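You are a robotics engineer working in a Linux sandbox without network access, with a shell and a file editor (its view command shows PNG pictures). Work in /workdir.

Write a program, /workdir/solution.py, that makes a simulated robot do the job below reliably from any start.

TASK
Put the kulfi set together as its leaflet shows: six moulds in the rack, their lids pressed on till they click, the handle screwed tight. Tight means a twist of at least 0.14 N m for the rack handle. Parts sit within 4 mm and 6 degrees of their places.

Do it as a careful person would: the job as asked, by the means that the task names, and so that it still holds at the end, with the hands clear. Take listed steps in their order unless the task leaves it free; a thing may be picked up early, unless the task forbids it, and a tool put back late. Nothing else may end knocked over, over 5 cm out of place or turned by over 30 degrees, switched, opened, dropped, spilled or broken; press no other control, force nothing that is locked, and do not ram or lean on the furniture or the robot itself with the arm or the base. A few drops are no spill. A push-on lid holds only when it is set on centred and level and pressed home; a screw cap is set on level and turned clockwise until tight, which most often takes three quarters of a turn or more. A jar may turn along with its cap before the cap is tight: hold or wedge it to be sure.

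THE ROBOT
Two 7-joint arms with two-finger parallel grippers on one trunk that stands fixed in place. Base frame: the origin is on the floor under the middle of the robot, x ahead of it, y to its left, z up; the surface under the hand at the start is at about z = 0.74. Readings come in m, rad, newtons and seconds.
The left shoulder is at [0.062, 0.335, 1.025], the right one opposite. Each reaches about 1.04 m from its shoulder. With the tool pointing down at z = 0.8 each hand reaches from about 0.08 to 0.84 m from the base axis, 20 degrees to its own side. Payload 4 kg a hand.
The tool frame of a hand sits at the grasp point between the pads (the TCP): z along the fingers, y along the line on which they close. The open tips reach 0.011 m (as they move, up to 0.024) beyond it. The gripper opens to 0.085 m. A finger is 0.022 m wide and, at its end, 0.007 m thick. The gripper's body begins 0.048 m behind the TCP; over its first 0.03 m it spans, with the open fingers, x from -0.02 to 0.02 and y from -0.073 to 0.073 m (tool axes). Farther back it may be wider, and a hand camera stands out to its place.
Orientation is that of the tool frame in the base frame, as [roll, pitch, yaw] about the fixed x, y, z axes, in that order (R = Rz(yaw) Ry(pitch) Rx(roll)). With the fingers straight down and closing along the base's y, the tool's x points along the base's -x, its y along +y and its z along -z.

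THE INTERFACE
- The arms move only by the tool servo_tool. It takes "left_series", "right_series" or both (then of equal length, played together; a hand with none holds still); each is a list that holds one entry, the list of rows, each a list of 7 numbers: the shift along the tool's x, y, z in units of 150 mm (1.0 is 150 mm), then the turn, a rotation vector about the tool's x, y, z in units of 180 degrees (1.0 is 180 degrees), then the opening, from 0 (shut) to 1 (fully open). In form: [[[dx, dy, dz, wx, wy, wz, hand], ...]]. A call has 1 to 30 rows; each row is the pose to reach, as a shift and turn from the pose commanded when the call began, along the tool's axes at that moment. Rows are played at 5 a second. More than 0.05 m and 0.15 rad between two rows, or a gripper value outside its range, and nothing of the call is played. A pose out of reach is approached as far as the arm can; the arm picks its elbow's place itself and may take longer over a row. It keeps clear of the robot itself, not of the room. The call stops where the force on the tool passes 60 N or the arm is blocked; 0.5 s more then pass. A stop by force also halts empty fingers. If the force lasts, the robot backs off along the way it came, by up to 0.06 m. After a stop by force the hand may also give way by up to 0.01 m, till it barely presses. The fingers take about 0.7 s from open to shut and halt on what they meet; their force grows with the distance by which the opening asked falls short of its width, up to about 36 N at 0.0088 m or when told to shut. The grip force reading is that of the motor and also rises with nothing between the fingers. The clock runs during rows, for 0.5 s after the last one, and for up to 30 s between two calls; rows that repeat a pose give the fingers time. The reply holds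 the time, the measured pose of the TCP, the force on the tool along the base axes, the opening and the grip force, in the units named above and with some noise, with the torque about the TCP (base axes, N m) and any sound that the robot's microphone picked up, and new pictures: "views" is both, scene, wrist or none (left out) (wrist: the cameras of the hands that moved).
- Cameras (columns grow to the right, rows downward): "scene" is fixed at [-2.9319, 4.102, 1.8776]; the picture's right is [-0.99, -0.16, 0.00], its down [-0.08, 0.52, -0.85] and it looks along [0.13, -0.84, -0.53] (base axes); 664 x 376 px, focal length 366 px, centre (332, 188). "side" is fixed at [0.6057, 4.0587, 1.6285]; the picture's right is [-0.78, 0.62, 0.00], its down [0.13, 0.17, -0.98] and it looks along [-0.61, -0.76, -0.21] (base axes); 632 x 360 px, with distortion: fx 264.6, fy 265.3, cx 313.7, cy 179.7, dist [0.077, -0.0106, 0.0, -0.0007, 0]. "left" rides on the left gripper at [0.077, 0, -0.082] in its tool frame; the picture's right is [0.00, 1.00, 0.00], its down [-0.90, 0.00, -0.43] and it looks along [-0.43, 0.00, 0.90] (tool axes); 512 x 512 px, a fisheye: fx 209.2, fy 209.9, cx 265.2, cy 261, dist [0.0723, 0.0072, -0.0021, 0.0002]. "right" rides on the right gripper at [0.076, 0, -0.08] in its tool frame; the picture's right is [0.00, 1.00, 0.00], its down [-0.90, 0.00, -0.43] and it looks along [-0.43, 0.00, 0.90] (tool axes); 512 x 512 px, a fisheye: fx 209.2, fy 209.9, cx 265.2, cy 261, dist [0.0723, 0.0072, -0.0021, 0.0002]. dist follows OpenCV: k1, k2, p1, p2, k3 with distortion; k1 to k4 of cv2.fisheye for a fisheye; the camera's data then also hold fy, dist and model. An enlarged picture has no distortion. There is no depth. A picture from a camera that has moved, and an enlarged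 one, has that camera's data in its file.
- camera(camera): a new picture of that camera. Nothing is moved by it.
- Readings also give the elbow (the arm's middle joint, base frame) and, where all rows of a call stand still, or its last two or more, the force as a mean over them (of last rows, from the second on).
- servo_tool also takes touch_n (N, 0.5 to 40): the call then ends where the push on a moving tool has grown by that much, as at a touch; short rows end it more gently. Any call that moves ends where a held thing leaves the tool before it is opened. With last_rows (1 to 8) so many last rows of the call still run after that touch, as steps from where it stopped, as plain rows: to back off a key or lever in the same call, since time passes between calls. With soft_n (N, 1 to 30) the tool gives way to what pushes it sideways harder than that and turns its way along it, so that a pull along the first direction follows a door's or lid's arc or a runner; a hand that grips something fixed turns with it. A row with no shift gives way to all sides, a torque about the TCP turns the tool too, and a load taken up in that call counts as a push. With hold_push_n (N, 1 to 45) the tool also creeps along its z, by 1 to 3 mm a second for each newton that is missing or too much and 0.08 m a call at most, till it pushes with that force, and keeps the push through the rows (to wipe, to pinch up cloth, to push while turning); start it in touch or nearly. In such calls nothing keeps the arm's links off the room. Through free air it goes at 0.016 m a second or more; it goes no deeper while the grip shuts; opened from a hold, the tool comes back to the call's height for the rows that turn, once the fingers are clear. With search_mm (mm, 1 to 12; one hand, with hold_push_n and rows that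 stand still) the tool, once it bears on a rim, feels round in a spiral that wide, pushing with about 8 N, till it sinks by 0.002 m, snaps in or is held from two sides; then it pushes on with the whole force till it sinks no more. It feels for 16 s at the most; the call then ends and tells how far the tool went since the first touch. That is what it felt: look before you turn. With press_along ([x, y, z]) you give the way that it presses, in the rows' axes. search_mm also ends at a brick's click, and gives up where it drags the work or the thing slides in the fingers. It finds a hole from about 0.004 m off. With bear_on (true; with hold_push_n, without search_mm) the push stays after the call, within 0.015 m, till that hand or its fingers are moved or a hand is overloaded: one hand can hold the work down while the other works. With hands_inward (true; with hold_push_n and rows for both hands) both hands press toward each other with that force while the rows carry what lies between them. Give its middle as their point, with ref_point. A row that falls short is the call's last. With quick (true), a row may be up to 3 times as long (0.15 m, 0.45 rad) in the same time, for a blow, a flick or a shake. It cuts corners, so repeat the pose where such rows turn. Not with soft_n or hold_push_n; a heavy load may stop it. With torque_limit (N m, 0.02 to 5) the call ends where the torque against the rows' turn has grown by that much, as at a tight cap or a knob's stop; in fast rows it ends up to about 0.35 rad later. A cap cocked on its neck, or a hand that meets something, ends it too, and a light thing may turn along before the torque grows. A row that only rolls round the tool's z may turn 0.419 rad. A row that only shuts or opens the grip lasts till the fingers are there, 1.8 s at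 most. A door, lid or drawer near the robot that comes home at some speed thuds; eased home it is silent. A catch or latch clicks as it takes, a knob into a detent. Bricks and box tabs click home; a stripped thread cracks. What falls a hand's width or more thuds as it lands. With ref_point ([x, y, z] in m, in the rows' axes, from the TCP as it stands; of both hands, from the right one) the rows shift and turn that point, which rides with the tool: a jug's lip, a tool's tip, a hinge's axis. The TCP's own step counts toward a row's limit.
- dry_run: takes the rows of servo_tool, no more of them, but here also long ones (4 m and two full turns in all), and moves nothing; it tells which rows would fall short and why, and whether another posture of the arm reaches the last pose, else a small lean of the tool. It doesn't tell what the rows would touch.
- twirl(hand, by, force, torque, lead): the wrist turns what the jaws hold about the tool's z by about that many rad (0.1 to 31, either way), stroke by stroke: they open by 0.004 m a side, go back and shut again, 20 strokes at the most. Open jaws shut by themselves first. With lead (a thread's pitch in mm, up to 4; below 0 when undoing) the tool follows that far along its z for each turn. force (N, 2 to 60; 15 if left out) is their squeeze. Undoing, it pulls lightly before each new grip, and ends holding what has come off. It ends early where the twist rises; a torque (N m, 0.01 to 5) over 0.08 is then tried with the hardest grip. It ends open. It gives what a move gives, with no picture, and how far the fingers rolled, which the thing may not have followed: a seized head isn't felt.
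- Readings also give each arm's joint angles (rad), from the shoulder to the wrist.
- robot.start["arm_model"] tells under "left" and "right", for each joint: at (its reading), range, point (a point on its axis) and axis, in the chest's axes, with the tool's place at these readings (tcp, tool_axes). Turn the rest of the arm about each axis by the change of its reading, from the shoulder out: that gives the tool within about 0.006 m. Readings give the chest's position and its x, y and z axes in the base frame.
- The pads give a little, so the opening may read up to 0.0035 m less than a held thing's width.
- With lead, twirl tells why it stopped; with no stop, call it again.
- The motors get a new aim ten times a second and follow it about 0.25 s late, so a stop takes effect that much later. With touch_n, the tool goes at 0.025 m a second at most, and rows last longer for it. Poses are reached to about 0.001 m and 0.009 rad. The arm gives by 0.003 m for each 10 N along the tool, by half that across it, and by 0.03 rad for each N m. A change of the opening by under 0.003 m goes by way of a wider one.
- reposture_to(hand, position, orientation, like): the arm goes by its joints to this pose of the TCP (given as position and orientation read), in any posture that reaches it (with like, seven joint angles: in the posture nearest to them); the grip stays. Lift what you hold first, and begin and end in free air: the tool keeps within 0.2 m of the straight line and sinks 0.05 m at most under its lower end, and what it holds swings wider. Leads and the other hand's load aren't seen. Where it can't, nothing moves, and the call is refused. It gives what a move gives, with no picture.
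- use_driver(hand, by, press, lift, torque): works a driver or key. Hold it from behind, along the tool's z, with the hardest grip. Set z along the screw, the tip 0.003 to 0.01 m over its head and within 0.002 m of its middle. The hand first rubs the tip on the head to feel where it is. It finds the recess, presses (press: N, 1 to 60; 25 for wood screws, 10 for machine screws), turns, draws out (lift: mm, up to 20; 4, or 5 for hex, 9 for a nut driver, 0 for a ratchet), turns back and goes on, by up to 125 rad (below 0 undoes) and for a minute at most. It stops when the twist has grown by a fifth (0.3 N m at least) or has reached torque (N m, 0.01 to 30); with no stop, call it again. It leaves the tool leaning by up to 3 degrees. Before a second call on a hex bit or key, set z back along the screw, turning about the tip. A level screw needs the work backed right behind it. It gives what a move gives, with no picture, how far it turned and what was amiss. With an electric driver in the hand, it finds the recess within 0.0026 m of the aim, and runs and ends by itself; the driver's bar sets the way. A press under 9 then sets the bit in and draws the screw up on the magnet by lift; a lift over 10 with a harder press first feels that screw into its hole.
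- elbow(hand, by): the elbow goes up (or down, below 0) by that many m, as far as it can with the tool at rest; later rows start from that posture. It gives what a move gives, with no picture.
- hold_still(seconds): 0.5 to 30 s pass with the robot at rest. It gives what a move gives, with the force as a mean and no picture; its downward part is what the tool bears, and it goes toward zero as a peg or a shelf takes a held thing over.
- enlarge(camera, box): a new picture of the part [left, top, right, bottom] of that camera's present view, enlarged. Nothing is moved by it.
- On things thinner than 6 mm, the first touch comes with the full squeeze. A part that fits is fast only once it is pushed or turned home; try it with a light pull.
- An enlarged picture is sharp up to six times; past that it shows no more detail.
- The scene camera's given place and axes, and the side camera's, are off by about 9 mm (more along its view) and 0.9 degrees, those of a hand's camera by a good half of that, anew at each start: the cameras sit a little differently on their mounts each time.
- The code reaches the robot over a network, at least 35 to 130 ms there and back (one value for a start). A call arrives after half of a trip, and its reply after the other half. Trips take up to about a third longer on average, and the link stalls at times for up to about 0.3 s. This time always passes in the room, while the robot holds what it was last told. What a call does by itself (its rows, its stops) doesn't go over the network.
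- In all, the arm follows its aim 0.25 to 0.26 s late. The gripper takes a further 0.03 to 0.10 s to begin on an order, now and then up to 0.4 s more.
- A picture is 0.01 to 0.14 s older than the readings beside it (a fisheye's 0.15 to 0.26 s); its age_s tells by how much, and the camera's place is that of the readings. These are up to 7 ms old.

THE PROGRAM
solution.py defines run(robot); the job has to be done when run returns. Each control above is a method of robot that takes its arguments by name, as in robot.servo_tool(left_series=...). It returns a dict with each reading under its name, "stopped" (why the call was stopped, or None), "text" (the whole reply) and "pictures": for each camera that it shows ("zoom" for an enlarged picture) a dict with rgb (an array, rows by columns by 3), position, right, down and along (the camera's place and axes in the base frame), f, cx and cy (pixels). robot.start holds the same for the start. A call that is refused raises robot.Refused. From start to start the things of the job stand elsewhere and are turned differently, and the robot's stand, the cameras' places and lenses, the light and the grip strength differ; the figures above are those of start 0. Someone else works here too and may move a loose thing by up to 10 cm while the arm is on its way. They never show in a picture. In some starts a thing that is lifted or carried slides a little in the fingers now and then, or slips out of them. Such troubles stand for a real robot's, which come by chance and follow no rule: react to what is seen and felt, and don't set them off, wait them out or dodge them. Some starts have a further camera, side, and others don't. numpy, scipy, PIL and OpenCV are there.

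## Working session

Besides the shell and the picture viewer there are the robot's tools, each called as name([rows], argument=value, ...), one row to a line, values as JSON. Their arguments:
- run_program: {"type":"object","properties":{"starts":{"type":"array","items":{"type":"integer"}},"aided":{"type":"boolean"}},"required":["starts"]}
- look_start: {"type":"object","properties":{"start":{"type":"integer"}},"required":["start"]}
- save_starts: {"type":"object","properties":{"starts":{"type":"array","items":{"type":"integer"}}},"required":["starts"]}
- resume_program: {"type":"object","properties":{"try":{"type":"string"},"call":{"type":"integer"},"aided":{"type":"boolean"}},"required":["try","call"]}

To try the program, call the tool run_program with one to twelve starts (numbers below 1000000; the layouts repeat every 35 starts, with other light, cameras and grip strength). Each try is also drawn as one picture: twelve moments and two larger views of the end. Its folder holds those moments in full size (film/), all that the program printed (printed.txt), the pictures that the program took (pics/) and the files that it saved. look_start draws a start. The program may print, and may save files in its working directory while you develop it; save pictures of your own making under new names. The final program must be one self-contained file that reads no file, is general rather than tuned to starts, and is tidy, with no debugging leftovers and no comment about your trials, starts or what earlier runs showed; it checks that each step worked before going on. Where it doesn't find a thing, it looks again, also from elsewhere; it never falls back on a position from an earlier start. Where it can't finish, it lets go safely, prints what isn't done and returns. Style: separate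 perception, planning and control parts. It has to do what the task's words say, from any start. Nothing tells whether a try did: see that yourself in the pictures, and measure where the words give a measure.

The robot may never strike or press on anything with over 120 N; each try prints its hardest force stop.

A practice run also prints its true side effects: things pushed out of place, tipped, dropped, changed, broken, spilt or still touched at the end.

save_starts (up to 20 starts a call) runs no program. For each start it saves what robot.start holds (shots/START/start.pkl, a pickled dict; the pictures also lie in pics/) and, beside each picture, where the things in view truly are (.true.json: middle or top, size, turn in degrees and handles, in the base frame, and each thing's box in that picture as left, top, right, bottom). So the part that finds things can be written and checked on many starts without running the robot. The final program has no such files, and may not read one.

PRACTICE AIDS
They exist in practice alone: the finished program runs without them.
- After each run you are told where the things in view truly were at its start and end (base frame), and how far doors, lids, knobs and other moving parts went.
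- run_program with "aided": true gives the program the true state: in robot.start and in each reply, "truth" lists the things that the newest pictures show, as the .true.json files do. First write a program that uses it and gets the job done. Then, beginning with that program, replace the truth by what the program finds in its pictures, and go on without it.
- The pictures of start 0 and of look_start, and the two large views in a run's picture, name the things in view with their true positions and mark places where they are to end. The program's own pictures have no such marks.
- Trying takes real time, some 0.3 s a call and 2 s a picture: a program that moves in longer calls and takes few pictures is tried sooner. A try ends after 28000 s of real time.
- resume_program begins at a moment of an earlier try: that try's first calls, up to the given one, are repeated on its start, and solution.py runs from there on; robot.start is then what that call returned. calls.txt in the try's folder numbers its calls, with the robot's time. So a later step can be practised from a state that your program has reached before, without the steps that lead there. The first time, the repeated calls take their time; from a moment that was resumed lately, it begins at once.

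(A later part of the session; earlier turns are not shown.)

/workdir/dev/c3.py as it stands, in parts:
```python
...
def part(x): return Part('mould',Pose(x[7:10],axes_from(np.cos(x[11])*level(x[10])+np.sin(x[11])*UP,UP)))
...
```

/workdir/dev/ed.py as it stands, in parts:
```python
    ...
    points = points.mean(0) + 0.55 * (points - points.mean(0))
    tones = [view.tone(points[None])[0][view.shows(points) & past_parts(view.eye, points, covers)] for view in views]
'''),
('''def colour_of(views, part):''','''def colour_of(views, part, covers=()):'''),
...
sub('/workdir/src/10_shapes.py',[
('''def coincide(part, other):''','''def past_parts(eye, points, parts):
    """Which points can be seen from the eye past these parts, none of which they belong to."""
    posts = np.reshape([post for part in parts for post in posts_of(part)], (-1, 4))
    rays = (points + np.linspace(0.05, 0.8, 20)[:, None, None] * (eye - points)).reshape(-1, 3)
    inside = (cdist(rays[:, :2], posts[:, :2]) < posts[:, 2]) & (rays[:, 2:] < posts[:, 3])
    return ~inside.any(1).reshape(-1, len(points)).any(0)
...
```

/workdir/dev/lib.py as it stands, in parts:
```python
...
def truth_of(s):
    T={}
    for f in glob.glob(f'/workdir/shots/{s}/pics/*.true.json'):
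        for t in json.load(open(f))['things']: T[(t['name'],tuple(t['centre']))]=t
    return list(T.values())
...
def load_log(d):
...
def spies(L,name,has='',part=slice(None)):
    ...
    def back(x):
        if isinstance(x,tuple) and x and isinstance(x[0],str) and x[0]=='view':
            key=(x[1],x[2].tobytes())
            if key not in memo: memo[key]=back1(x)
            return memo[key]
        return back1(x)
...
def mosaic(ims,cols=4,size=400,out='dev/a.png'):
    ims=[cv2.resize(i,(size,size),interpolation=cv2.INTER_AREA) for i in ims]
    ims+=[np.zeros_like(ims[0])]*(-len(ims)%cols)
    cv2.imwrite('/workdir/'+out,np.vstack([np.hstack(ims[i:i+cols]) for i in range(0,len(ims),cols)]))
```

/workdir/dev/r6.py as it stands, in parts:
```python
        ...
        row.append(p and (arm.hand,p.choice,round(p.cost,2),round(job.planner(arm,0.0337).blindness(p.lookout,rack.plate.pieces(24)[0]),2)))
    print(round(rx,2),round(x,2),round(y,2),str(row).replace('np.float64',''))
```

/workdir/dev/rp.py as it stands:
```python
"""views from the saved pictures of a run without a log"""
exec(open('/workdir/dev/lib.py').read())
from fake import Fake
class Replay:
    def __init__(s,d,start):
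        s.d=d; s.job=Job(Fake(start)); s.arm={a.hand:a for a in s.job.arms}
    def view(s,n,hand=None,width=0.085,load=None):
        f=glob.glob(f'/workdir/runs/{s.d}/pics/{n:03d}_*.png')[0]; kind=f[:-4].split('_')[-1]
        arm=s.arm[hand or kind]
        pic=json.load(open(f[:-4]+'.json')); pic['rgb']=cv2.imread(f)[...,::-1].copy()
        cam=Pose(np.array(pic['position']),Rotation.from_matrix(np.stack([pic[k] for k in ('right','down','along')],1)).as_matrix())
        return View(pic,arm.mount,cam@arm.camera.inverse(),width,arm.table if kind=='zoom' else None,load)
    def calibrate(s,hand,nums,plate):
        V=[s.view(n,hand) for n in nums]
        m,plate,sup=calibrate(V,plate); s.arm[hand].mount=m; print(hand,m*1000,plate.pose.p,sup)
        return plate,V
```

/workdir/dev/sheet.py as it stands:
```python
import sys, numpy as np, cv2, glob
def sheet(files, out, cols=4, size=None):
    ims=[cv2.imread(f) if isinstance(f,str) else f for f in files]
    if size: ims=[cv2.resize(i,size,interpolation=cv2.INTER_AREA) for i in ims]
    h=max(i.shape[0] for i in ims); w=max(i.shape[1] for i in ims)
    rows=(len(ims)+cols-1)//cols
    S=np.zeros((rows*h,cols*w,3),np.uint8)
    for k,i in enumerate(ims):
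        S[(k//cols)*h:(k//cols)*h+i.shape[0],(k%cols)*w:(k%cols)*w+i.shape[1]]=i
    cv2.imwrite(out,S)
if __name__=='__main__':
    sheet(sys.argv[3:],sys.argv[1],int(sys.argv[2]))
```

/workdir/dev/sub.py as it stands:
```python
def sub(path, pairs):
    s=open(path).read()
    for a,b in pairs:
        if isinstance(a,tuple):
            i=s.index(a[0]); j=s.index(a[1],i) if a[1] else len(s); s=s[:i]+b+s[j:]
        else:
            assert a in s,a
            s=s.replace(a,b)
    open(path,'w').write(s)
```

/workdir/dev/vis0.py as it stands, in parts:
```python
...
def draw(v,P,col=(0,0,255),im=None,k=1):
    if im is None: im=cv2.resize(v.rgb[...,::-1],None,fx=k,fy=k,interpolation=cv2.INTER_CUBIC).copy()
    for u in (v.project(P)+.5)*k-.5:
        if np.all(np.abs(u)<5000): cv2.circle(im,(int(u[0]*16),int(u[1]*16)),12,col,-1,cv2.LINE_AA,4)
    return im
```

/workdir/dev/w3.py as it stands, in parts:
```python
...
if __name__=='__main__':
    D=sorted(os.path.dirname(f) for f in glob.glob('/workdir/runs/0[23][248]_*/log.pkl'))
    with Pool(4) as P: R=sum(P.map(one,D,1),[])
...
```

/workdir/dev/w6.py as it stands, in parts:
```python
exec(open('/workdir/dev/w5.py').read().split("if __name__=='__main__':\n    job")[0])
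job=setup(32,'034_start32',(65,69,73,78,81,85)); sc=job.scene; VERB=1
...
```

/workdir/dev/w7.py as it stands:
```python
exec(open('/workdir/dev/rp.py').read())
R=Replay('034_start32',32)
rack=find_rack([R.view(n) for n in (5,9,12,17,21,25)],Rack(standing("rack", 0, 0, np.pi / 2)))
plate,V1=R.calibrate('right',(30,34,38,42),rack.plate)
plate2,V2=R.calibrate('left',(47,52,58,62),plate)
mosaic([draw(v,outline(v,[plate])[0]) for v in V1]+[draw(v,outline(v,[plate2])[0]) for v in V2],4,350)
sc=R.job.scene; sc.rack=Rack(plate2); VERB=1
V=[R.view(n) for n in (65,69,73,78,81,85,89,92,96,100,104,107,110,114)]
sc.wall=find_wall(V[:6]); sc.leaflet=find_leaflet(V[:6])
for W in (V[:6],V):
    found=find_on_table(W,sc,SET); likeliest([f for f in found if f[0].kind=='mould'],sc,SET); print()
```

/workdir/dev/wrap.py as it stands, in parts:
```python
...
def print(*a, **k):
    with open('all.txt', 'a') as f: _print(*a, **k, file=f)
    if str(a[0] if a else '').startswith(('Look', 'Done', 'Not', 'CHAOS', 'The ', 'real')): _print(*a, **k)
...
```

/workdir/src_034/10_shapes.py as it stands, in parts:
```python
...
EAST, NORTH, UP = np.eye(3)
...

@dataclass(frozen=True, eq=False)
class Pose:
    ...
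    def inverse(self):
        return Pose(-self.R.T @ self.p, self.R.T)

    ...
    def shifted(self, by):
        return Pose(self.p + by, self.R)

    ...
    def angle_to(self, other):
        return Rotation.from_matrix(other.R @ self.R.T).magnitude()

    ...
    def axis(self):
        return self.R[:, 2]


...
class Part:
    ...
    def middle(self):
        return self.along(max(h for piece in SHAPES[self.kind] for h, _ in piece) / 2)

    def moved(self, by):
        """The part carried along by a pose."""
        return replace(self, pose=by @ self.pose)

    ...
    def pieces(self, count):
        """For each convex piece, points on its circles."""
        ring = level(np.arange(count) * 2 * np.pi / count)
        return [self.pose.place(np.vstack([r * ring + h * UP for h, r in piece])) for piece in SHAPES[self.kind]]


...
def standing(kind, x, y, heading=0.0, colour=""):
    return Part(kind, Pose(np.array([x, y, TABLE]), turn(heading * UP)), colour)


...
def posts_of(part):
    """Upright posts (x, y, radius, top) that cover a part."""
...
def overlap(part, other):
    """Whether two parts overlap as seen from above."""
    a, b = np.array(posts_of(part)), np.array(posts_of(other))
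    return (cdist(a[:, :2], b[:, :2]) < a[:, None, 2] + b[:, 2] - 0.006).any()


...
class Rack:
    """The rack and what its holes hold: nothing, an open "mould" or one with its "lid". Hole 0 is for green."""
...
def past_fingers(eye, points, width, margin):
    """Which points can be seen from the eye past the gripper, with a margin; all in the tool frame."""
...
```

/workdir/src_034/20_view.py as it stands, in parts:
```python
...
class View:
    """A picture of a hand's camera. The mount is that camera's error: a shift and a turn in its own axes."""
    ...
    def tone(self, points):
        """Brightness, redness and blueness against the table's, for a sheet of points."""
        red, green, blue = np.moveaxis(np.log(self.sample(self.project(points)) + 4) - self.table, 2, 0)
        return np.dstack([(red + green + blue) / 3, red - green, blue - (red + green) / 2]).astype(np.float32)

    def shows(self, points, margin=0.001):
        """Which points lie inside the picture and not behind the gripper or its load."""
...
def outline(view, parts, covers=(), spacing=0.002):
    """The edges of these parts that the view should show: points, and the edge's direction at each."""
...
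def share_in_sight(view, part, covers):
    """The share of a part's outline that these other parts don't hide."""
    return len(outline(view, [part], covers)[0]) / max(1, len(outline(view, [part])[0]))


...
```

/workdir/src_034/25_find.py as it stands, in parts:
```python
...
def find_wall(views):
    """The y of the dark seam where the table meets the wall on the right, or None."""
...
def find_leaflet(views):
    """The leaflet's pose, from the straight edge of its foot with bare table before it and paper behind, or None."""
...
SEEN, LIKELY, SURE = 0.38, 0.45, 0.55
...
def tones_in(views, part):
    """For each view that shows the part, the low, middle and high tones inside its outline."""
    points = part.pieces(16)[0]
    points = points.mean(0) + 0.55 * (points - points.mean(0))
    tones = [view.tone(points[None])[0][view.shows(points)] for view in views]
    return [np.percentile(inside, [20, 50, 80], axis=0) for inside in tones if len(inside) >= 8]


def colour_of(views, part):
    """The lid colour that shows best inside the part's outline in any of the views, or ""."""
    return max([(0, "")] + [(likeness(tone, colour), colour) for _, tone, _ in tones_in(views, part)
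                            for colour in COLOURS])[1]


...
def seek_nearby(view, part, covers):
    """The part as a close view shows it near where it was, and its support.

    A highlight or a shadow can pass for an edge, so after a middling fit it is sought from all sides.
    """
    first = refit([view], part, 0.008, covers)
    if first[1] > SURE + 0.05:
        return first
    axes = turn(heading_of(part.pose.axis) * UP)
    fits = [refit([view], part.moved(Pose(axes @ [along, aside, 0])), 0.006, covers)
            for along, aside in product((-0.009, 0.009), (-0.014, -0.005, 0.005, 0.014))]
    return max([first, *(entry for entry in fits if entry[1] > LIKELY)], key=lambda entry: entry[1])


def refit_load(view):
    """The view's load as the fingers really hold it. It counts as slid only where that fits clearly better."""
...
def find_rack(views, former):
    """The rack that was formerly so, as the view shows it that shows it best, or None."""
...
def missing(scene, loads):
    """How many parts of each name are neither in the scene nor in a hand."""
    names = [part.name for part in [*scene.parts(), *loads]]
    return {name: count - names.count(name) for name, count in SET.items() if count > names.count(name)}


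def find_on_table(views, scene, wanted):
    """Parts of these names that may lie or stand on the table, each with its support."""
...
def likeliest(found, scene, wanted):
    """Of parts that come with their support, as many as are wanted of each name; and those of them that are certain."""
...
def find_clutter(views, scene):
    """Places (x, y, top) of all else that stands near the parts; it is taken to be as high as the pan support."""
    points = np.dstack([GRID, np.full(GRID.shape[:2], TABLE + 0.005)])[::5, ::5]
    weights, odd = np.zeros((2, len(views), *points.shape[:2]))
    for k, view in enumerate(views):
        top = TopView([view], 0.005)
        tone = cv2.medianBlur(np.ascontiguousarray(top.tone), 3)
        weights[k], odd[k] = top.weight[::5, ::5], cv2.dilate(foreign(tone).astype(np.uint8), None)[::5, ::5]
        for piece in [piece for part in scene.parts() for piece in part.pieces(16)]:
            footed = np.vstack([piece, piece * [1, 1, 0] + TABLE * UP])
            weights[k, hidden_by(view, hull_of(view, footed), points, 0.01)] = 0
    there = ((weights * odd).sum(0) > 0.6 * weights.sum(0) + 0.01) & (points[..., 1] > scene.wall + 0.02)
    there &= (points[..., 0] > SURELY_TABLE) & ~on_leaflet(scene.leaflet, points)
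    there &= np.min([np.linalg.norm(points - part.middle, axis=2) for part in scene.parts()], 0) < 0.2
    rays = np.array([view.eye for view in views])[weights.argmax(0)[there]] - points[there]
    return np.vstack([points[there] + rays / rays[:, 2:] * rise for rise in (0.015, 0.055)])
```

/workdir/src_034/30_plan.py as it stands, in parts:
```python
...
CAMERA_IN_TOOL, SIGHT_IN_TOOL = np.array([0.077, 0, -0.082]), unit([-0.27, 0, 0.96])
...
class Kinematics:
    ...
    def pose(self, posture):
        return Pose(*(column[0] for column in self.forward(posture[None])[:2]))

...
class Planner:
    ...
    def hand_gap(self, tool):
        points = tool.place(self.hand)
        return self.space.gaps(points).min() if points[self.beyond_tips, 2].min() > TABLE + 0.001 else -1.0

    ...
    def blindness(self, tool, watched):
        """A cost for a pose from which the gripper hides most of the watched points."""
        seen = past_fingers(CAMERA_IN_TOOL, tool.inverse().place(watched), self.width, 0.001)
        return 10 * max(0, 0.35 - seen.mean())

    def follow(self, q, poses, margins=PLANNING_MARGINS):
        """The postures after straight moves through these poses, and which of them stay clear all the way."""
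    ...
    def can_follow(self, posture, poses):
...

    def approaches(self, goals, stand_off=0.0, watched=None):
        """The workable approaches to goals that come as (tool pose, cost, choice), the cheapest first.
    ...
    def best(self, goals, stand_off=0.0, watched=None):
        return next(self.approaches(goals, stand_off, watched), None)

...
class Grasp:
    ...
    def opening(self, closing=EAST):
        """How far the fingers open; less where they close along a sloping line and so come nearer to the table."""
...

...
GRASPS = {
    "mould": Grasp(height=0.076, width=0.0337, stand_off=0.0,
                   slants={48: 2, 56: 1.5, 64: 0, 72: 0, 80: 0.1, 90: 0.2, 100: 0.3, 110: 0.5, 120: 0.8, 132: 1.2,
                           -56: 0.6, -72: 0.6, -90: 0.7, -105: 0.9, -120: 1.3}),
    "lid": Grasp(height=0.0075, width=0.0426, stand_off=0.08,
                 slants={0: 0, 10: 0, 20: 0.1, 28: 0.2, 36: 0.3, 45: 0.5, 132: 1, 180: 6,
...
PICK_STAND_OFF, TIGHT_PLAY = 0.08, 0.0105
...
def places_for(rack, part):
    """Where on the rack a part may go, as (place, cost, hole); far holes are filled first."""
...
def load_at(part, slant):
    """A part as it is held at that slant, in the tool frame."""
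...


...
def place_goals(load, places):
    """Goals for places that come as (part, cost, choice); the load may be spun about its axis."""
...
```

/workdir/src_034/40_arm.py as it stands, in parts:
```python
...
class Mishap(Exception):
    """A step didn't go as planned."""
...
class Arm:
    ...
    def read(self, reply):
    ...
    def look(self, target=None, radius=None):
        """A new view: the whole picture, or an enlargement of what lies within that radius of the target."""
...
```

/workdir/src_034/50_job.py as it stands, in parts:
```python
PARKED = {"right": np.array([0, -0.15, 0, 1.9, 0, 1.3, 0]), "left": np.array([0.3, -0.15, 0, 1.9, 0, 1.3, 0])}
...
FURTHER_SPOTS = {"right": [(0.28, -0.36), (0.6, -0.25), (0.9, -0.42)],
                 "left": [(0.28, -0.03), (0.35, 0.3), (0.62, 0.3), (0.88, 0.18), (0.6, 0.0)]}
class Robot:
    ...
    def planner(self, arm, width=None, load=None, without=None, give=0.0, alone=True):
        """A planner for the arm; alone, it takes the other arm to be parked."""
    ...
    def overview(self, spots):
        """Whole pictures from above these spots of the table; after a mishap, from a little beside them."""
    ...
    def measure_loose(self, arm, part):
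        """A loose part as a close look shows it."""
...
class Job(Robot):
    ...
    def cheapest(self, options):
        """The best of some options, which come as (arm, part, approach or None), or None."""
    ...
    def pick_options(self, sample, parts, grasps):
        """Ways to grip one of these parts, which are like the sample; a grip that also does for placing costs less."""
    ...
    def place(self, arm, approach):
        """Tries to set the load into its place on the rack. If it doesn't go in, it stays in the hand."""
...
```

```bash
cd /workdir/dev && python - <<'E'
s=open('ed.py').read()
s=s.replace('''    tones = [view.tone(points[None])[0][view.shows(points) & past_parts(view.eye, points, covers)] for view in views]
''','''    posts = np.reshape([post for cover in covers for post in posts_of(cover)], (-1, 4))
    tones = [view.tone(points[None])[0][view.shows(points) & past_posts(view.eye, points, posts)] for view in views]
''')
s=s.replace('''def past_parts(eye, points, parts):
    """Which points can be seen from the eye past these parts, none of which they belong to."""
    posts = np.reshape([post for part in parts for post in posts_of(part)], (-1, 4))
    rays = (points + np.linspace(0.05, 0.8, 20)[:, None, None] * (eye - points)).reshape(-1, 3)
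''','''def past_posts(eye, points, posts):
    """Which points can be seen from the eye past those of the posts that stand well above them."""
    posts = posts[posts[:, 3] > points[:, 2].max() + 0.02]
    rays = (points + np.linspace(0.05, 0.8, 16)[:, None, None] * (eye - points)).reshape(-1, 3)
''')
s+='''
sub('/workdir/src/30_plan.py',[
(("    def blindness(self","    def follow(self"),"""    def blindness(self, tool, watched):
        \\"\\"\\"A cost for a pose from which the gripper hides most of the rack, or a tall thing some of a loose part.\\"\\"\\"
        if watched.kind != "rack":
            return 6 * np.mean(~past_posts(tool.place(CAMERA_IN_TOOL), watched.pieces(8)[0], self.space.posts))
        seen = past_fingers(CAMERA_IN_TOOL, tool.inverse().place(watched.pieces(24)[0]), self.width, 0.001)
        return 10 * max(0, 0.35 - seen.mean())

"""),
("The watched points are those that the camera","The watched part is the one that the camera"),
])
sub('/workdir/src/50_job.py',[
("""        goals, rim = place_goals(load, places_for(self.scene.rack, load)), self.scene.rack.plate.pieces(24)[0]
""","""        goals = place_goals(load, places_for(self.scene.rack, load))
"""),
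("watched=rim)","watched=self.scene.rack.plate)"),
("yield arm, part, planner.best(goals, PICK_STAND_OFF)","yield arm, part, planner.best(goals, PICK_STAND_OFF, watched=part)"),
("""            yield arm, part, next((approach for approach in around.approaches(goals, 0.06) if through.can_follow(
""","""            yield arm, part, next((approach for approach in around.approaches(goals, 0.06, part) if through.can_follow(
"""),
("""            views += self.overview(FURTHER_SPOTS)
            found = find""","""            views += self.overview(FURTHER_SPOTS)
            found += find"""),
("""    def measure_loose(self, arm, part):
        \\"\\"\\"A loose part as a close look shows it.\\"\\"\\"
""","""    def measure_loose(self, arm, part, least_support=SEEN):
        \\"\\"\\"A loose part as a close look shows it.\\"\\"\\"
"""),
("seek_nearby(arm.look(part.middle, 0.06), part, covers)","seek_nearby([arm.look(part.middle, 0.06)], part, covers)"),
("""        if support < SEEN:
            raise Mishap(f"the {part.name} is no longer""","""        if support < least_support:
            raise Mishap(f"the {part.name} is no longer"""),
("""        \\"\\"\\"Pushes a part along with the shut fingertips and draws them back. It has to be found anew after that.\\"\\"\\"
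""","""        \\"\\"\\"Pushes a part along with the shut fingertips and draws them back. It has to be found anew after that.

        No grip will tell whether it is the right thing, so the close look must leave no doubt.
        \\"\\"\\"
"""),
("""        self.measure_loose(arm, part)
        self.descend""","""        self.measure_loose(arm, part, SURE)
        self.descend"""),
])
'''
open('ed.py','w').write(s)
E
python ed.py && cat > w10.py <<'E'
exec(open('/workdir/dev/rp.py').read())
R=Replay('034_start34',34); job=R.job
rack=find_rack([a.first_view for a in job.arms],Rack(standing("rack", 0, 0, np.pi / 2)))
plate,V1=R.calibrate('right',(5,9,13,17),rack.plate)
plate,V2=R.calibrate('left',(22,26,31,36),plate)
ims=[]
def show(v,l): w=View(v.picture,v.mount,v.tool,v.width,v.table); ims.append(draw(w,outline(w,[l.moved(v.tool)])[0]))
l0=load_at(standing('lid',0,0,colour='green'),10)
v=R.view(312,'right',0.0426,l0); l0=refit_load(v); show(v,l0)
for n in (317,351,410):
    t=time.time(); v=R.view(n,'right',0.0426,l0); l=refit_load(v); show(v,l); print(n,time.time()-t,np.degrees(l.pose.angle_to(l0.pose)))
lid=standing('lid',0.833,-0.442,colour='yellow'); h=standing('handle',0.808,-0.364)
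for n in (582,637,705,774,843,994):
    v=R.view(n,'right',0.0626); p,s=seek_nearby([v],lid,[h]); print(n,p.middle,p.pose.axis[2],s); ims.append(draw(v,outline(v,[p],[h])[0]))
mosaic(ims,4,330)
sc=job.scene; sc.rack=Rack(plate,('lid','lid','mould','lid','mould','mould'))
for a in job.arms: a.posture=PARKED[a.hand]
for nums,n in (((640,643,646,650,653,656),705),((777,780,783,787,790,794),843)):
    V=[R.view(k,width=0.0626 if i<3 else 0.085) for i,k in enumerate(nums)]
    sc.wall=find_wall(V); sc.leaflet=find_leaflet(V); sc.loose=[]
    wanted=missing(sc,[]); t=time.time(); found=find_on_table(V,sc,wanted); sc.loose,c=likeliest(found,sc,wanted); sc.clutter=find_clutter(V,sc)
    print(sc.wall,time.time()-t,[(p.name,p.middle.round(4),round(s,2)) for p,s in found if 'yellow' in p.name],len(sc.clutter))
    lid=[p for p in sc.loose if p.name=='yellow lid'][0]
    for sb in (0,4,4):
        job.setbacks=sb
        o=job.cheapest(job.pick_options(lid,[lid],[GRASPS['lid']])); a=o[2]; pl=job.planner(o[0],GRASPS['lid'].opening(),without=lid)
        print(round(a.cost,2),a.choice[1:],a.goal.axis,'gap',pl.hand_gap(a.goal),'blind',pl.blindness(a.lookout,lid),'direct',pl.can_follow(a.posture,[a.hover,a.goal.shifted(0.035*UP),a.goal]))
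E
OMP_NUM_THREADS=1 timeout 560 python w10.py 2>&1 | sed 's/array//g;s/np.float64//g'
```

```text
   rack quality 0.13 [(0.78)]
right [  1.3853   0.5076 -10.8659   3.0091  -4.1771   8.0454] [ 0.6871 -0.1188  0.74  ] 0.8917746258924261
left [ 1.1465  2.8671 13.7856 11.4534 -1.5235  2.2399] [ 0.6872 -0.119   0.74  ] 0.8556133239558621
   load 0.44 [ 1.9  0.1 -0.6] [-0.6  0.1 -0.1]
   load 0.93 [-0.7  0.1  4.6] [-8.8  0.  -0.9]
   load 0.93 [ 1.6 -0.   7.4] [-42.9  -0.2  18.1]
317 0.16479253768920898 47.92639557047443
   load 0.95 [ 1.5 -0.   7.4] [-42.9  -0.2  18. ]
351 0.16736149787902832 47.873321848162256
   load 0.93 [ 1.  -0.   9.9] [-42.5  -0.2  17.6]
410 0.14830899238586426 47.30839846775681
582 [ 0.8516 -0.419   0.7475] 1.0 0.47944443559560107
637 [ 0.8333 -0.4423  0.7475] 1.0 0.0
705 [ 0.8334 -0.4428  0.7475] 1.0 0.0
774 [ 0.8332 -0.4428  0.7475] 1.0 0.0
843 [ 0.8332 -0.4426  0.7475] 1.0 0.0
994 [ 0.8332 -0.4421  0.7475] 1.0 0.9339553605447403
-0.49199999999999977 3.4462594985961914 [('yellow lid', ([ 0.8317, -0.4425,  0.7475]), (0.67)), ('yellow lid', ([0.8064, 0.3252, 0.7475]), (-0.37))] 16
4.27 (-30, ([-0.8704, -0.4924,  0.    ])) [ 0.2462 -0.4352 -0.866 ] gap 0.0054155644902574174 blind 1.0 direct True
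6.04 (-30, ([-0.8704, -0.4924,  0.    ])) [ 0.2462 -0.4352 -0.866 ] gap 0.0054155644902574174 blind 1.0 direct True
5.09 (-30, ([-0.8704, -0.4924,  0.    ])) [ 0.2462 -0.4352 -0.866 ] gap 0.0054155644902574174 blind 1.0 direct True
-0.49199999999999977 3.644941806793213 [('yellow lid', ([ 0.832 , -0.4424,  0.7475]), (0.69)), ('yellow lid', ([0.8063, 0.3255, 0.7475]), (-0.36))] 18
4.26 (-30, ([-0.8704, -0.4924,  0.    ])) [ 0.2462 -0.4352 -0.866 ] gap 0.005556496611298664 blind 1.0 direct True
4.62 (-30, ([-0.8704, -0.4924,  0.    ])) [ 0.2462 -0.4352 -0.866 ] gap 0.005556496611298664 blind 1.0 direct True
6.22 (-30, ([-0.8704, -0.4924,  0.    ])) [ 0.2462 -0.4352 -0.866 ] gap 0.005556496611298664 blind 1.0 direct True
```

View /workdir/dev/a.png

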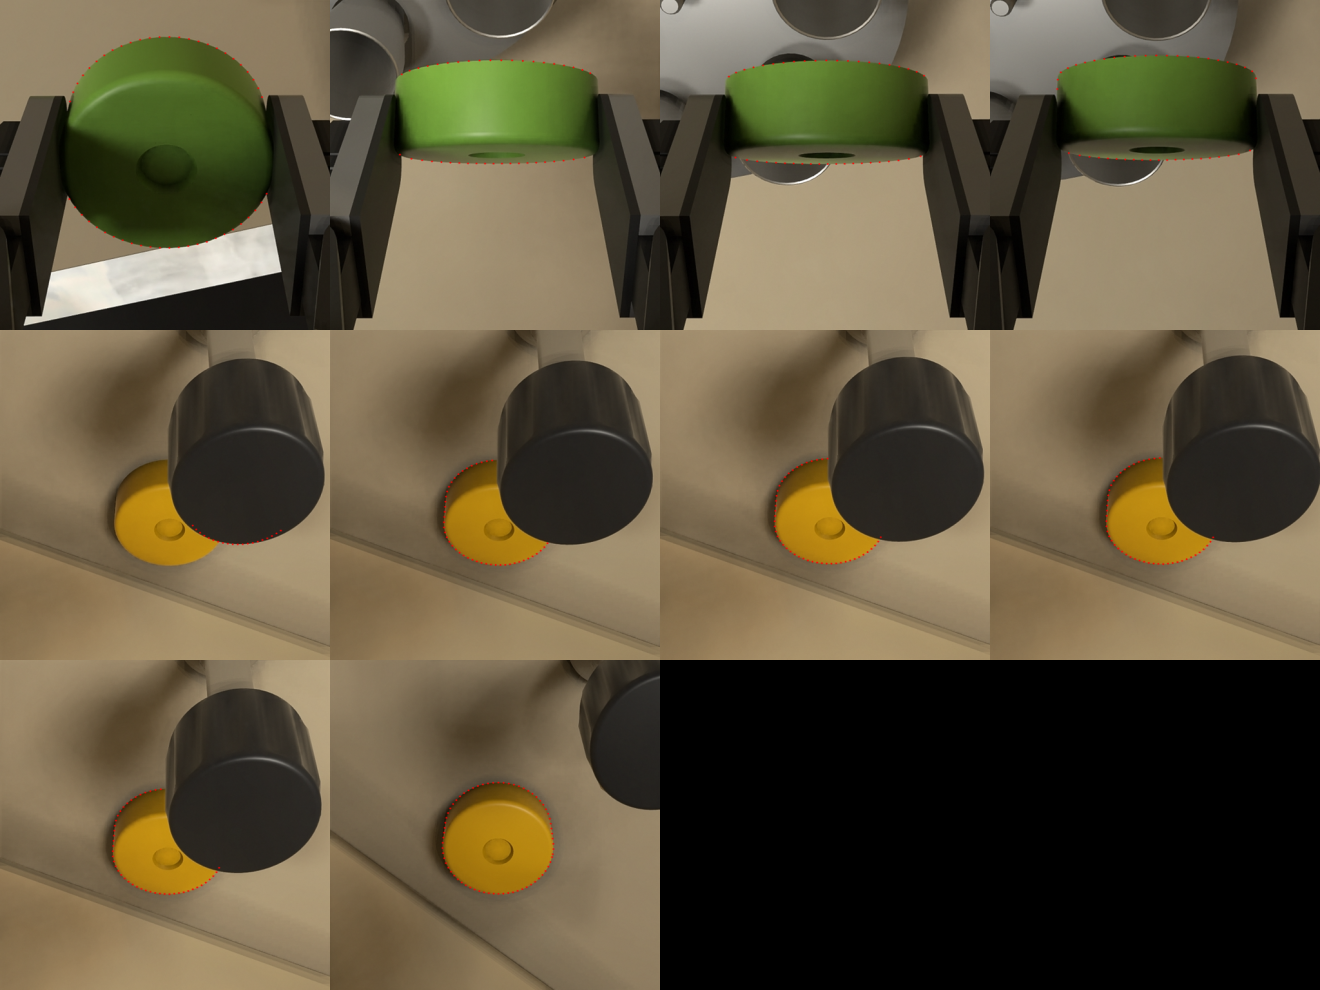

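```bash
cd /workdir/dev && cat > w11.py <<'E'
exec(open('/workdir/dev/rp.py').read())
R=Replay('034_start34',34); R.arm['right'].mount=np.array([1.3853,0.5076,-10.8659,3.0091,-4.1771,8.0454])/1000
lid=standing('lid',0.833,-0.4425,colour='yellow'); h=standing('handle',0.808,-0.364)
v=R.view(705,'right',0.0626); print(v.eye)
points = lid.pieces(16)[0]; points = points.mean(0) + 0.55 * (points - points.mean(0))
print(np.array(posts_of(h)))
ok=past_posts(v.eye,points,np.array(posts_of(h))); print(ok.astype(int),v.shows(points).astype(int),v.tone(points[None])[0][:,0].round(1))
print(tones_in([v],lid,[h]),colour_of([v],lid,[h]))
E
python w11.py
```

```text
[ 0.754  -0.3002  0.9231]
[[ 0.808  -0.364   0.016   0.802 ]
 [ 0.808  -0.364   0.0145  0.826 ]
 [ 0.808  -0.364   0.006   0.755 ]
 [ 0.808  -0.364   0.006   0.802 ]
 [ 0.808  -0.364   0.014   0.74  ]
 [ 0.808  -0.364   0.006   0.755 ]]
[1 0 0 0 0 1 1 1 1 1 1 1 1 1 1 1 1 1 1 1 1 1 1 1 1 1 1 1 1 1 1 1 1 1 1 1 1 1 1 1 1 1 1 1 1 1 1 1] [1 1 1 1 1 1 1 1 1 1 1 1 1 1 1 1 1 1 1 1 1 1 1 1 1 1 1 1 1 1 1 1 1 1 1 1 1 1 1 1 1 1 1 1 1 1 1 1] [-1.4 -1.4 -1.4 -1.4 -1.4 -1.3 -0.5 -0.6 -0.6 -0.7 -0.7 -0.7 -1.1 -0.8 -0.8 -0.6 -0.6 -1.4 -1.4 -1.4 -1.4 -0.5 -0.6 -0.6 -0.7 -0.7 -0.7 -0.7 -0.7 -0.7 -0.7 -0.7 -0.7
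 -1.4 -1.4 -1.4 -1.4 -0.5 -0.6 -0.6 -0.7 -0.7 -0.7 -0.7 -0.7 -0.7 -0.7 -0.7]
[array([[-1.3295,  0.0514, -1.8048],
       [-0.674 ,  0.201 , -1.7768],
       [-0.6454,  0.2087, -0.0771]])] yellow
```

```bash
cd /workdir/dev && cat > ed.py <<'E'
from sub import sub
sub('/workdir/src/10_shapes.py',[
('''    """Which points can be seen from the eye past those of the posts that stand well above them."""''','''    """Which points can be seen from the eye, with a margin, past those of the posts that stand well above them."""'''),
("< posts[:, 2]) & (rays[:, 2:] < posts[:, 3])","< posts[:, 2] + 0.005) & (rays[:, 2:] < posts[:, 3] + 0.005)"),
])
sub('/workdir/src/25_find.py',[
('''    return max([first, *(entry for entry in fits if entry[1] > LIKELY)], key=lambda entry: entry[1])
''','''    fits = [(seen, support) for seen, support in fits
            if support > LIKELY and share_in_sight(views[0], seen, covers) > 0.5]
    return max([first, *fits], key=lambda entry: entry[1])
'''),
])
E
python ed.py; OMP_NUM_THREADS=1 timeout 560 python w10.py 2>&1 | sed 's/array//g;s/np.float64//g' | tail -14;  OMP_NUM_THREADS=1 timeout 560 python w8.py 2>&1 | sed 's/array//g;s/np.float64//g' | cut -c1-250; OMP_NUM_THREADS=1 python w7.py | grep -v -E ' 0.[0-3][0-9]*$'
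```

```text
582 [ 0.8333 -0.4429  0.7475] 1.0 0.9041217760036316
637 [ 0.8333 -0.4423  0.7475] 1.0 0.9209303041695359
705 [ 0.8334 -0.4428  0.7475] 1.0 0.8956507336605795
774 [ 0.8332 -0.4428  0.7475] 1.0 0.8867871332741661
843 [ 0.8332 -0.4426  0.7475] 1.0 0.9080543244078629
994 [ 0.8332 -0.4421  0.7475] 1.0 0.9339553605447403
-0.49199999999999977 3.2566616535186768 [('yellow lid', ([ 0.8317, -0.4425,  0.7475]), (0.67)), ('yellow lid', ([0.8064, 0.3252, 0.7475]), (-0.37))] 16
5.77 (-30, ([-0.8704, -0.4924,  0.    ])) [ 0.2462 -0.4352 -0.866 ] gap 0.0054155644902574174 blind 2.5 direct True
7.54 (-30, ([-0.8704, -0.4924,  0.    ])) [ 0.2462 -0.4352 -0.866 ] gap 0.0054155644902574174 blind 2.5 direct True
6.59 (-30, ([-0.8704, -0.4924,  0.    ])) [ 0.2462 -0.4352 -0.866 ] gap 0.0054155644902574174 blind 2.5 direct True
-0.49199999999999977 4.0097620487213135 [('yellow lid', ([ 0.832 , -0.4424,  0.7475]), (0.69)), ('yellow lid', ([0.8063, 0.3255, 0.7475]), (-0.36))] 18
5.76 (-30, ([-0.8704, -0.4924,  0.    ])) [ 0.2462 -0.4352 -0.866 ] gap 0.005556496611298664 blind 2.5 direct True
6.12 (-30, ([-0.8704, -0.4924,  0.    ])) [ 0.2462 -0.4352 -0.866 ] gap 0.005556496611298664 blind 2.5 direct True
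7.72 (-30, ([-0.8704, -0.4924,  0.    ])) [ 0.2462 -0.4352 -0.866 ] gap 0.005556496611298664 blind 2.5 direct True
   rack quality 0.5 [(0.81), (0.22)]
right [-2.0316 -0.6406 -0.8106  0.5482 13.1269 -2.8651] [ 0.6704 -0.1129  0.74  ] 0.8413896480621346
left [-2.0369 -5.5924 -3.3846 -8.9419  3.6692  3.1377] [ 0.6706 -0.1127  0.74  ] 0.8698594677018032
wall -0.48999999999999977 (([ 0.908, -0.124,  0.74 ]), (0.03490658503988659))
[('handle', ([ 0.837, -0.237,  0.783]), (1.0)), ('pink lid', ([ 0.39 , -0.246,  0.747]), (1.0)), ('pink lid', ([ 0.832, -0.107,  0.747]), (1.0)), ('yellow lid', ([ 0.814, -0.288,  0.747]), (1.0))]
0 []
[('right', (2.58), 20, ([ 0.3 ,  0.17, -0.94])), ('right', (2.58), 20, ([ 0.3 ,  0.17, -0.94])), ('right', ([-0.0259,  0.0966,  0.    ]))]
wall -0.48999999999999977 (([ 0.908, -0.122,  0.74 ]), (0.03490658503988659))
[('handle', ([ 0.838, -0.238,  0.783]), (1.0)), ('pink lid', ([ 0.831, -0.107,  0.747]), (1.0))]
0 []
[('right', (2.58), 20, ([ 0.3 ,  0.17, -0.94])), ('right', (2.58), 20, ([ 0.3 ,  0.17, -0.94])), ('right', ([-0.0259,  0.0966,  0.    ]))]
wall -0.48999999999999977 (([ 0.908, -0.128,  0.74 ]), (0.017453292519943295))
[('handle', ([ 0.838, -0.237,  0.783]), (1.0)), ('pink lid', ([ 0.83 , -0.107,  0.747]), (1.0))]
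2 [[ 0.6318 -0.0247  0.76  ]
 [ 0.6099 -0.0372  0.8   ]]
[('right', (2.58), 20, ([ 0.3 ,  0.17, -0.94])), ('right', (2.58), 20, ([ 0.3 ,  0.17, -0.94])), ('right', ([-0.0259,  0.0966,  0.    ]))]
   rack quality 0.5 [np.float64(0.81), np.float64(0.22)]
right [-2.0316 -0.6406 -0.8106  0.5482 13.1269 -2.8651] [ 0.6704 -0.1129  0.74  ] 0.8413896480621346
left [-2.0369 -5.5924 -3.3846 -8.9419  3.6692  3.1377] [ 0.6706 -0.1127  0.74  ] 0.8698594677018032
      mould [ 0.511 -0.246  0.752] 0.79
      mould [ 0.468 -0.015  0.752] 0.72
      mould [ 0.468 -0.015  0.752] 0.72
      mould [ 0.603 -0.281  0.752] 0.72
      mould [ 0.603 -0.281  0.752] 0.72
      mould [0.732 0.051 0.752] 0.71
      mould [0.621 0.083 0.752] 0.7
      mould [ 0.766 -0.342  0.752] 0.64
      mould [ 0.234 -0.277  0.752] 0.51
      mould [ 0.234 -0.277  0.752] 0.51
      mould [ 0.234 -0.26   0.752] 0.45
      mould [0.587 0.449 0.752] 0.49

      mould [0.732 0.052 0.752] 0.79
      mould [ 0.51  -0.246  0.752] 0.76
      mould [ 0.767 -0.343  0.752] 0.73
      mould [ 0.468 -0.015  0.752] 0.72
      mould [ 0.603 -0.281  0.752] 0.7
      mould [0.622 0.083 0.752] 0.67
      mould [ 0.603 -0.282  0.752] 0.63
      mould [0.765 0.25  0.783] 0.45
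```

```bash
cd /workdir/dev && cat > w12.py <<'E'
from lib import *
import lib
from multiprocessing import Pool
cv2.setNumThreads(1)
old={}
for f in sorted(glob.glob('/workdir/src_034/*.py')): exec(compile(open(f).read().replace('@dataclass','@dataclass'),f,'exec'),old) if old.setdefault('__name__','lib') else 0
def one(d):
    L=load_log(d); out=[]
    S=spies(L,'find_on_table')
    for (views,scene,wanted),res in S[:1]+S[1:][-1:]:
        t=time.process_time(); found=find_on_table(views,scene,wanted); t=time.process_time()-t
        chosen,cert=likeliest(found,scene,wanted); och,ocert=likeliest([tuple(r) for r in res],scene,wanted)
        sc=replace(scene,loose=chosen); row=[d[-12:],sum(wanted.values()),len(ocert),len(cert),[(p.name,p.middle.round(2).tolist()) for p in chosen if not any(overlap(p,o) for o in och)],round(t,1)]
        gone=chosen[::3]; sc2=replace(sc,loose=[p for p in chosen if p not in gone])
        for f in (old['find_clutter'],find_clutter):
            c=f(views,sc); c2=f(views,sc2)
            row+=['|',int((c[:,1]<0.1).sum()//2),int((c[:,1]>=0.1).sum()//2),[p.kind[0]+str(int((np.linalg.norm(c2[:,:2]-p.middle[:2],axis=1)<0.05).sum()//2)) for p in gone]]
        out.append(row)
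    return out
if __name__=='__main__':
    D=sorted(os.path.dirname(f) for f in glob.glob('/workdir/runs/0[23][248]_*/log.pkl'))
    with Pool(2) as P:
        for R in P.imap(one,D,1):
            for r in R: print(*r)
E
OMP_NUM_THREADS=1 OPENBLAS_NUM_THREADS=1 timeout 570 python w12.py
```

```text
024_start140 13 13 13 [] 7.1 | 1 40 ['l23', 'm3', 'm13', 'l12', 'l20'] | 0 35 ['l23', 'm2', 'm7', 'l12', 'l20']
024_start140 7 6 6 [] 4.8 | 0 38 ['l11', 'l21'] | 0 38 ['l11', 'l21']
024_start154 13 13 13 [] 8.8 | 1 2 ['h14', 'l19', 'l23', 'm3', 'm12'] | 0 2 ['h0', 'l19', 'l23', 'm3', 'm10']
024_start154 8 7 7 [('mould', [0.2, 0.03, 0.75])] 8.8 | 3 0 ['h3', 'l25', 'l24'] | 0 0 ['h1', 'l25', 'l24']
028_start175 13 12 12 [] 8.0 | 2 32 ['m4', 'h0', 'l23', 'm13', 'm15'] | 2 24 ['m4', 'h0', 'l23', 'm9', 'm11']
028_start175 6 6 6 [] 2.7 | 0 31 ['l1', 'l0'] | 0 26 ['l1', 'l0']
028_start176 13 13 13 [] 6.3 | 4 55 ['l21', 'l21', 'l21', 'l22', 'm1'] | 4 47 ['l20', 'l21', 'l21', 'l21', 'm0']
028_start177 13 13 13 [] 7.3 | 6 13 ['h7', 'l20', 'm15', 'l21', 'm10'] | 6 12 ['h0', 'l20', 'm13', 'l22', 'm9']
028_start179 13 13 13 [] 4.6 | 8 37 ['h15', 'l19', 'l22', 'm8', 'm9'] | 5 34 ['h0', 'l19', 'l22', 'm8', 'm9']
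028_start181 13 13 13 [] 6.2 | 11 7 ['h15', 'm8', 'm1', 'm13', 'l0'] | 10 6 ['h1', 'm0', 'm1', 'm13', 'l0']
028_start181 6 6 6 [] 2.7 | 9 6 ['h11', 'l0'] | 6 5 ['h3', 'l0']
028_start184 13 13 13 [] 6.3 | 21 42 ['l19', 'l21', 'h14', 'm3', 'm0'] | 6 38 ['l19', 'l21', 'h14', 'm4', 'm0']
028_start185 13 13 13 [] 6.5 | 0 17 ['h6', 'm10', 'm11', 'l23', 'm7'] | 0 12 ['h0', 'm10', 'm9', 'l21', 'm6']
028_start185 5 5 5 [] 3.2 | 1 14 ['h0', 'l0'] | 0 13 ['h0', 'l0']
028_start188 13 12 13 [('mould', [0.73, -0.41, 0.75])] 7.4 | 0 23 ['l20', 'm3', 'l20', 'h1', 'm8'] | 0 20 ['l20', 'm2', 'l20', 'h1', 'm8']
028_start188 9 9 9 [] 7.8 | 0 30 ['l21', 'l4', 'm8'] | 0 17 ['l21', 'l4', 'm7']
028_start190 13 13 13 [] 6.0 | 0 14 ['h5', 'l0', 'm0', 'l21', 'm1'] | 0 14 ['h0', 'l0', 'm0', 'l21', 'm1']
028_start190 3 3 3 [] 3.7 | 12 0 ['h0'] | 0 0 ['h0']
028_start191 13 13 13 [] 7.0 | 11 16 ['l23', 'l20', 'm0', 'm7', 'l24'] | 6 12 ['l23', 'l20', 'm0', 'm7', 'l24']
028_start192 13 13 13 [] 6.2 | 0 43 ['h1', 'l21', 'm17', 'm6', 'm16'] | 0 42 ['h0', 'l21', 'm15', 'm5', 'm12']
028_start192 4 4 4 [] 3.1 | 0 41 ['h12', 'l0'] | 0 37 ['h0', 'l0']
028_start194 13 13 13 [] 5.6 | 3 30 ['l22', 'l19', 'm5', 'l21', 'm9'] | 0 27 ['l22', 'l19', 'm5', 'l21', 'm8']
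/032_start28 13 12 12 [] 7.5 | 1 28 ['l21', 'm3', 'l19', 'l24', 'm11'] | 0 28 ['l21', 'm3', 'l19', 'l24', 'm8']
/032_start28 13 13 13 [] 6.8 | 0 42 ['l19', 'm5', 'l19', 'm10', 'm11'] | 0 31 ['l19', 'm4', 'l20', 'm9', 'm10']
```

```bash
cd /workdir/dev && cat > w13.py <<'E'
exec(open('/workdir/dev/rp.py').read())
import re
S={}
for d in sorted(glob.glob('/workdir/runs/03[0-4]_*')+glob.glob('/workdir/runs/02[289]_*'))[::-1]:
    n=int(d.split('start')[-1])%35
    if n in S: continue
    P=sorted((int(os.path.basename(f).split('_')[0]),f) for f in glob.glob(d+'/pics/*.png'))
    z=[k for k,f in P if 'zoom' in f]
    if len(z)<10: continue
    nums=[k for k,f in P if k>z[7] and 'zoom' not in f][:6]
    R=Replay(os.path.basename(d),n); V=[R.view(k) for k in nums]
    lf=find_leaflet(V); rack=find_rack(V,Rack(standing("rack", 0, 0, np.pi / 2)))
    if not lf or not rack: continue
    T=truth_of(n)
    S[n]=dict(wall=find_wall(V),lf=(lf.p,lf.R),rack=(rack.plate.pose.p,rack.plate.pose.R),things=[(t['name'],t['centre']) for t in T if 'lid' in t['name'] and 'mould' in t['name'] or t['name'] in('rack handle','pan support','crown cover')])
    print(n,d[-14:],S[n]['wall'] and round(S[n]['wall'],3),lf.p,rack.plate.pose.p,len(S[n]['things']))
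pickle.dump(S,open('layouts.pkl','wb')); print(len(S))
E
OMP_NUM_THREADS=1 timeout 570 python w13.py | grep -v quality
```

```text
29 /034_start7029 -0.49 [ 0.86  -0.094  0.74 ] [ 0.5345 -0.1312  0.74  ] 7
23 /034_start7023 -0.49 [ 0.808 -0.178  0.74 ] [ 0.5507 -0.1944  0.74  ] 7
18 /034_start7018 -0.49 [ 0.858 -0.072  0.74 ] [ 0.4937 -0.1237  0.74  ] 7
15 /034_start7015 -0.496 [ 0.85  -0.122  0.74 ] [ 0.5779 -0.1452  0.74  ] 9
12 /034_start7012 -0.608 [ 0.886 -0.212  0.74 ] [ 0.6272 -0.2471  0.74  ] 9
9 /034_start7009 -0.538 [ 0.836 -0.026  0.74 ] [ 0.5689 -0.1786  0.74  ] 8
6 /034_start7006 -0.54 [ 0.868 -0.176  0.74 ] [ 0.4971 -0.1846  0.74  ] 8
3 /034_start7003 -0.492 [ 0.848 -0.148  0.74 ] [ 0.6169 -0.1116  0.74  ] 7
0 /034_start7000 -0.488 [ 0.904 -0.13   0.74 ] [ 0.6494 -0.1301  0.74  ] 7
34 ns/034_start34 -0.488 [ 0.912 -0.16   0.74 ] [ 0.6983 -0.1211  0.74  ] 8
33 ns/034_start33 -0.536 [ 0.922 -0.14   0.74 ] [ 0.5624 -0.1838  0.74  ] 7
32 ns/034_start32 -0.49 [ 0.908 -0.124  0.74 ] [ 0.6683 -0.1086  0.74  ] 7
30 s/033_start345 -0.492 [ 0.864 -0.112  0.74 ] [ 0.6008 -0.1115  0.74  ] 8
28 s/033_start343 -0.488 [ 0.85  -0.168  0.74 ] [ 0.5596 -0.0859  0.74  ] 8
27 s/033_start342 -0.494 [ 0.866 -0.14   0.74 ] [ 0.6576 -0.0838  0.74  ] 9
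24 s/033_start339 -0.494 [ 0.798 -0.134  0.74 ] [ 0.6176 -0.132   0.74  ] 8
31 s/033_start311 -0.492 [ 0.848 -0.166  0.74 ] [ 0.6227 -0.1382  0.74  ] 8
26 s/033_start306 -0.538 [ 0.872 -0.172  0.74 ] [ 0.5687 -0.178   0.74  ] 9
25 s/033_start305 -0.488 [ 0.874 -0.132  0.74 ] [ 0.604  -0.1082  0.74  ] 9
21 s/033_start301 -0.488 [ 0.848 -0.042  0.74 ] [ 0.5757 -0.1385  0.74  ] 7
20
```

```bash
cd /workdir/dev && cat > ed.py <<'E'
from sub import sub
sub('/workdir/src/25_find.py',[
('''np.sqrt(top.weight[::5, ::5]), cv2''','''top.weight[::5, ::5], cv2'''),
('''> 0.6 * weights.sum(0) + 0.06)''','''> 0.6 * weights.sum(0) + 0.01)'''),
("sheen = 0.1 * tone[..., 0].clip(0, 0.3)","sheen = 0.25 * tone[..., 0].clip(0, 0.15)"),
])
E
python ed.py; export OMP_NUM_THREADS=1 OPENBLAS_NUM_THREADS=1;  timeout 200 python w8.py 2>&1 | sed 's/array//g;s/np.float64//g' | cut -c1-150 | tail -n +4 | grep -v -E "^wall|^\[\('handle"; timeout 370 python w12.py | cut -d'|' -f2-
```

```text
0 []
[('right', (2.58), 20, ([ 0.3 ,  0.17, -0.94])), ('right', (2.58), 20, ([ 0.3 ,  0.17, -0.94])), ('right', ([-0.0259,  0.0966,  0.    ]))]
0 []
[('right', (2.58), 20, ([ 0.3 ,  0.17, -0.94])), ('right', (2.58), 20, ([ 0.3 ,  0.17, -0.94])), ('right', ([-0.0259,  0.0966,  0.    ]))]
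0 []
[('right', (2.58), 20, ([ 0.3 ,  0.17, -0.94])), ('right', (2.58), 20, ([ 0.3 ,  0.17, -0.94])), ('right', ([-0.0259,  0.0966,  0.    ]))]
 1 40 ['l23', 'm3', 'm13', 'l12', 'l20'] | 0 40 ['l23', 'm3', 'm13', 'l12', 'l20']
 0 38 ['l11', 'l21'] | 0 38 ['l11', 'l21']
 1 2 ['h14', 'l19', 'l23', 'm3', 'm12'] | 1 2 ['h14', 'l19', 'l23', 'm3', 'm12']
 3 0 ['h3', 'l25', 'l24'] | 0 0 ['h3', 'l25', 'l24']
 2 32 ['m4', 'h0', 'l23', 'm13', 'm15'] | 2 32 ['m4', 'h0', 'l23', 'm13', 'm15']
 0 31 ['l1', 'l0'] | 0 31 ['l1', 'l0']
 4 55 ['l21', 'l21', 'l21', 'l22', 'm1'] | 4 55 ['l21', 'l21', 'l21', 'l22', 'm0']
 6 13 ['h7', 'l20', 'm15', 'l21', 'm10'] | 6 13 ['h7', 'l20', 'm15', 'l21', 'm10']
 8 37 ['h15', 'l19', 'l22', 'm8', 'm9'] | 8 37 ['h15', 'l19', 'l22', 'm8', 'm9']
 11 7 ['h15', 'm8', 'm1', 'm13', 'l0'] | 11 7 ['h15', 'm8', 'm1', 'm13', 'l0']
 9 6 ['h11', 'l0'] | 9 6 ['h11', 'l0']
 21 42 ['l19', 'l21', 'h14', 'm3', 'm0'] | 21 42 ['l19', 'l21', 'h14', 'm3', 'm0']
 0 17 ['h6', 'm10', 'm11', 'l23', 'm7'] | 0 17 ['h6', 'm10', 'm11', 'l23', 'm7']
 1 14 ['h0', 'l0'] | 1 14 ['h0', 'l0']
 0 23 ['l20', 'm3', 'l20', 'h1', 'm8'] | 0 23 ['l20', 'm3', 'l20', 'h1', 'm7']
 0 30 ['l21', 'l4', 'm8'] | 0 30 ['l21', 'l4', 'm7']
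 0 14 ['h5', 'l0', 'm0', 'l21', 'm1'] | 0 14 ['h5', 'l0', 'm0', 'l21', 'm1']
 12 0 ['h0'] | 0 0 ['h0']
 11 16 ['l23', 'l20', 'm0', 'm7', 'l24'] | 9 16 ['l23', 'l20', 'm0', 'm7', 'l24']
 0 43 ['h1', 'l21', 'm17', 'm6', 'm16'] | 0 43 ['h0', 'l21', 'm15', 'm6', 'm16']
 0 41 ['h12', 'l0'] | 0 41 ['h12', 'l0']
 3 30 ['l22', 'l19', 'm5', 'l21', 'm9'] | 0 30 ['l22', 'l19', 'm5', 'l21', 'm8']
 1 28 ['l21', 'm3', 'l19', 'l24', 'm11'] | 0 28 ['l21', 'm3', 'l19', 'l24', 'm11']
 0 42 ['l19', 'm5', 'l19', 'm10', 'm11'] | 0 42 ['l19', 'm5', 'l19', 'm10', 'm11']
```

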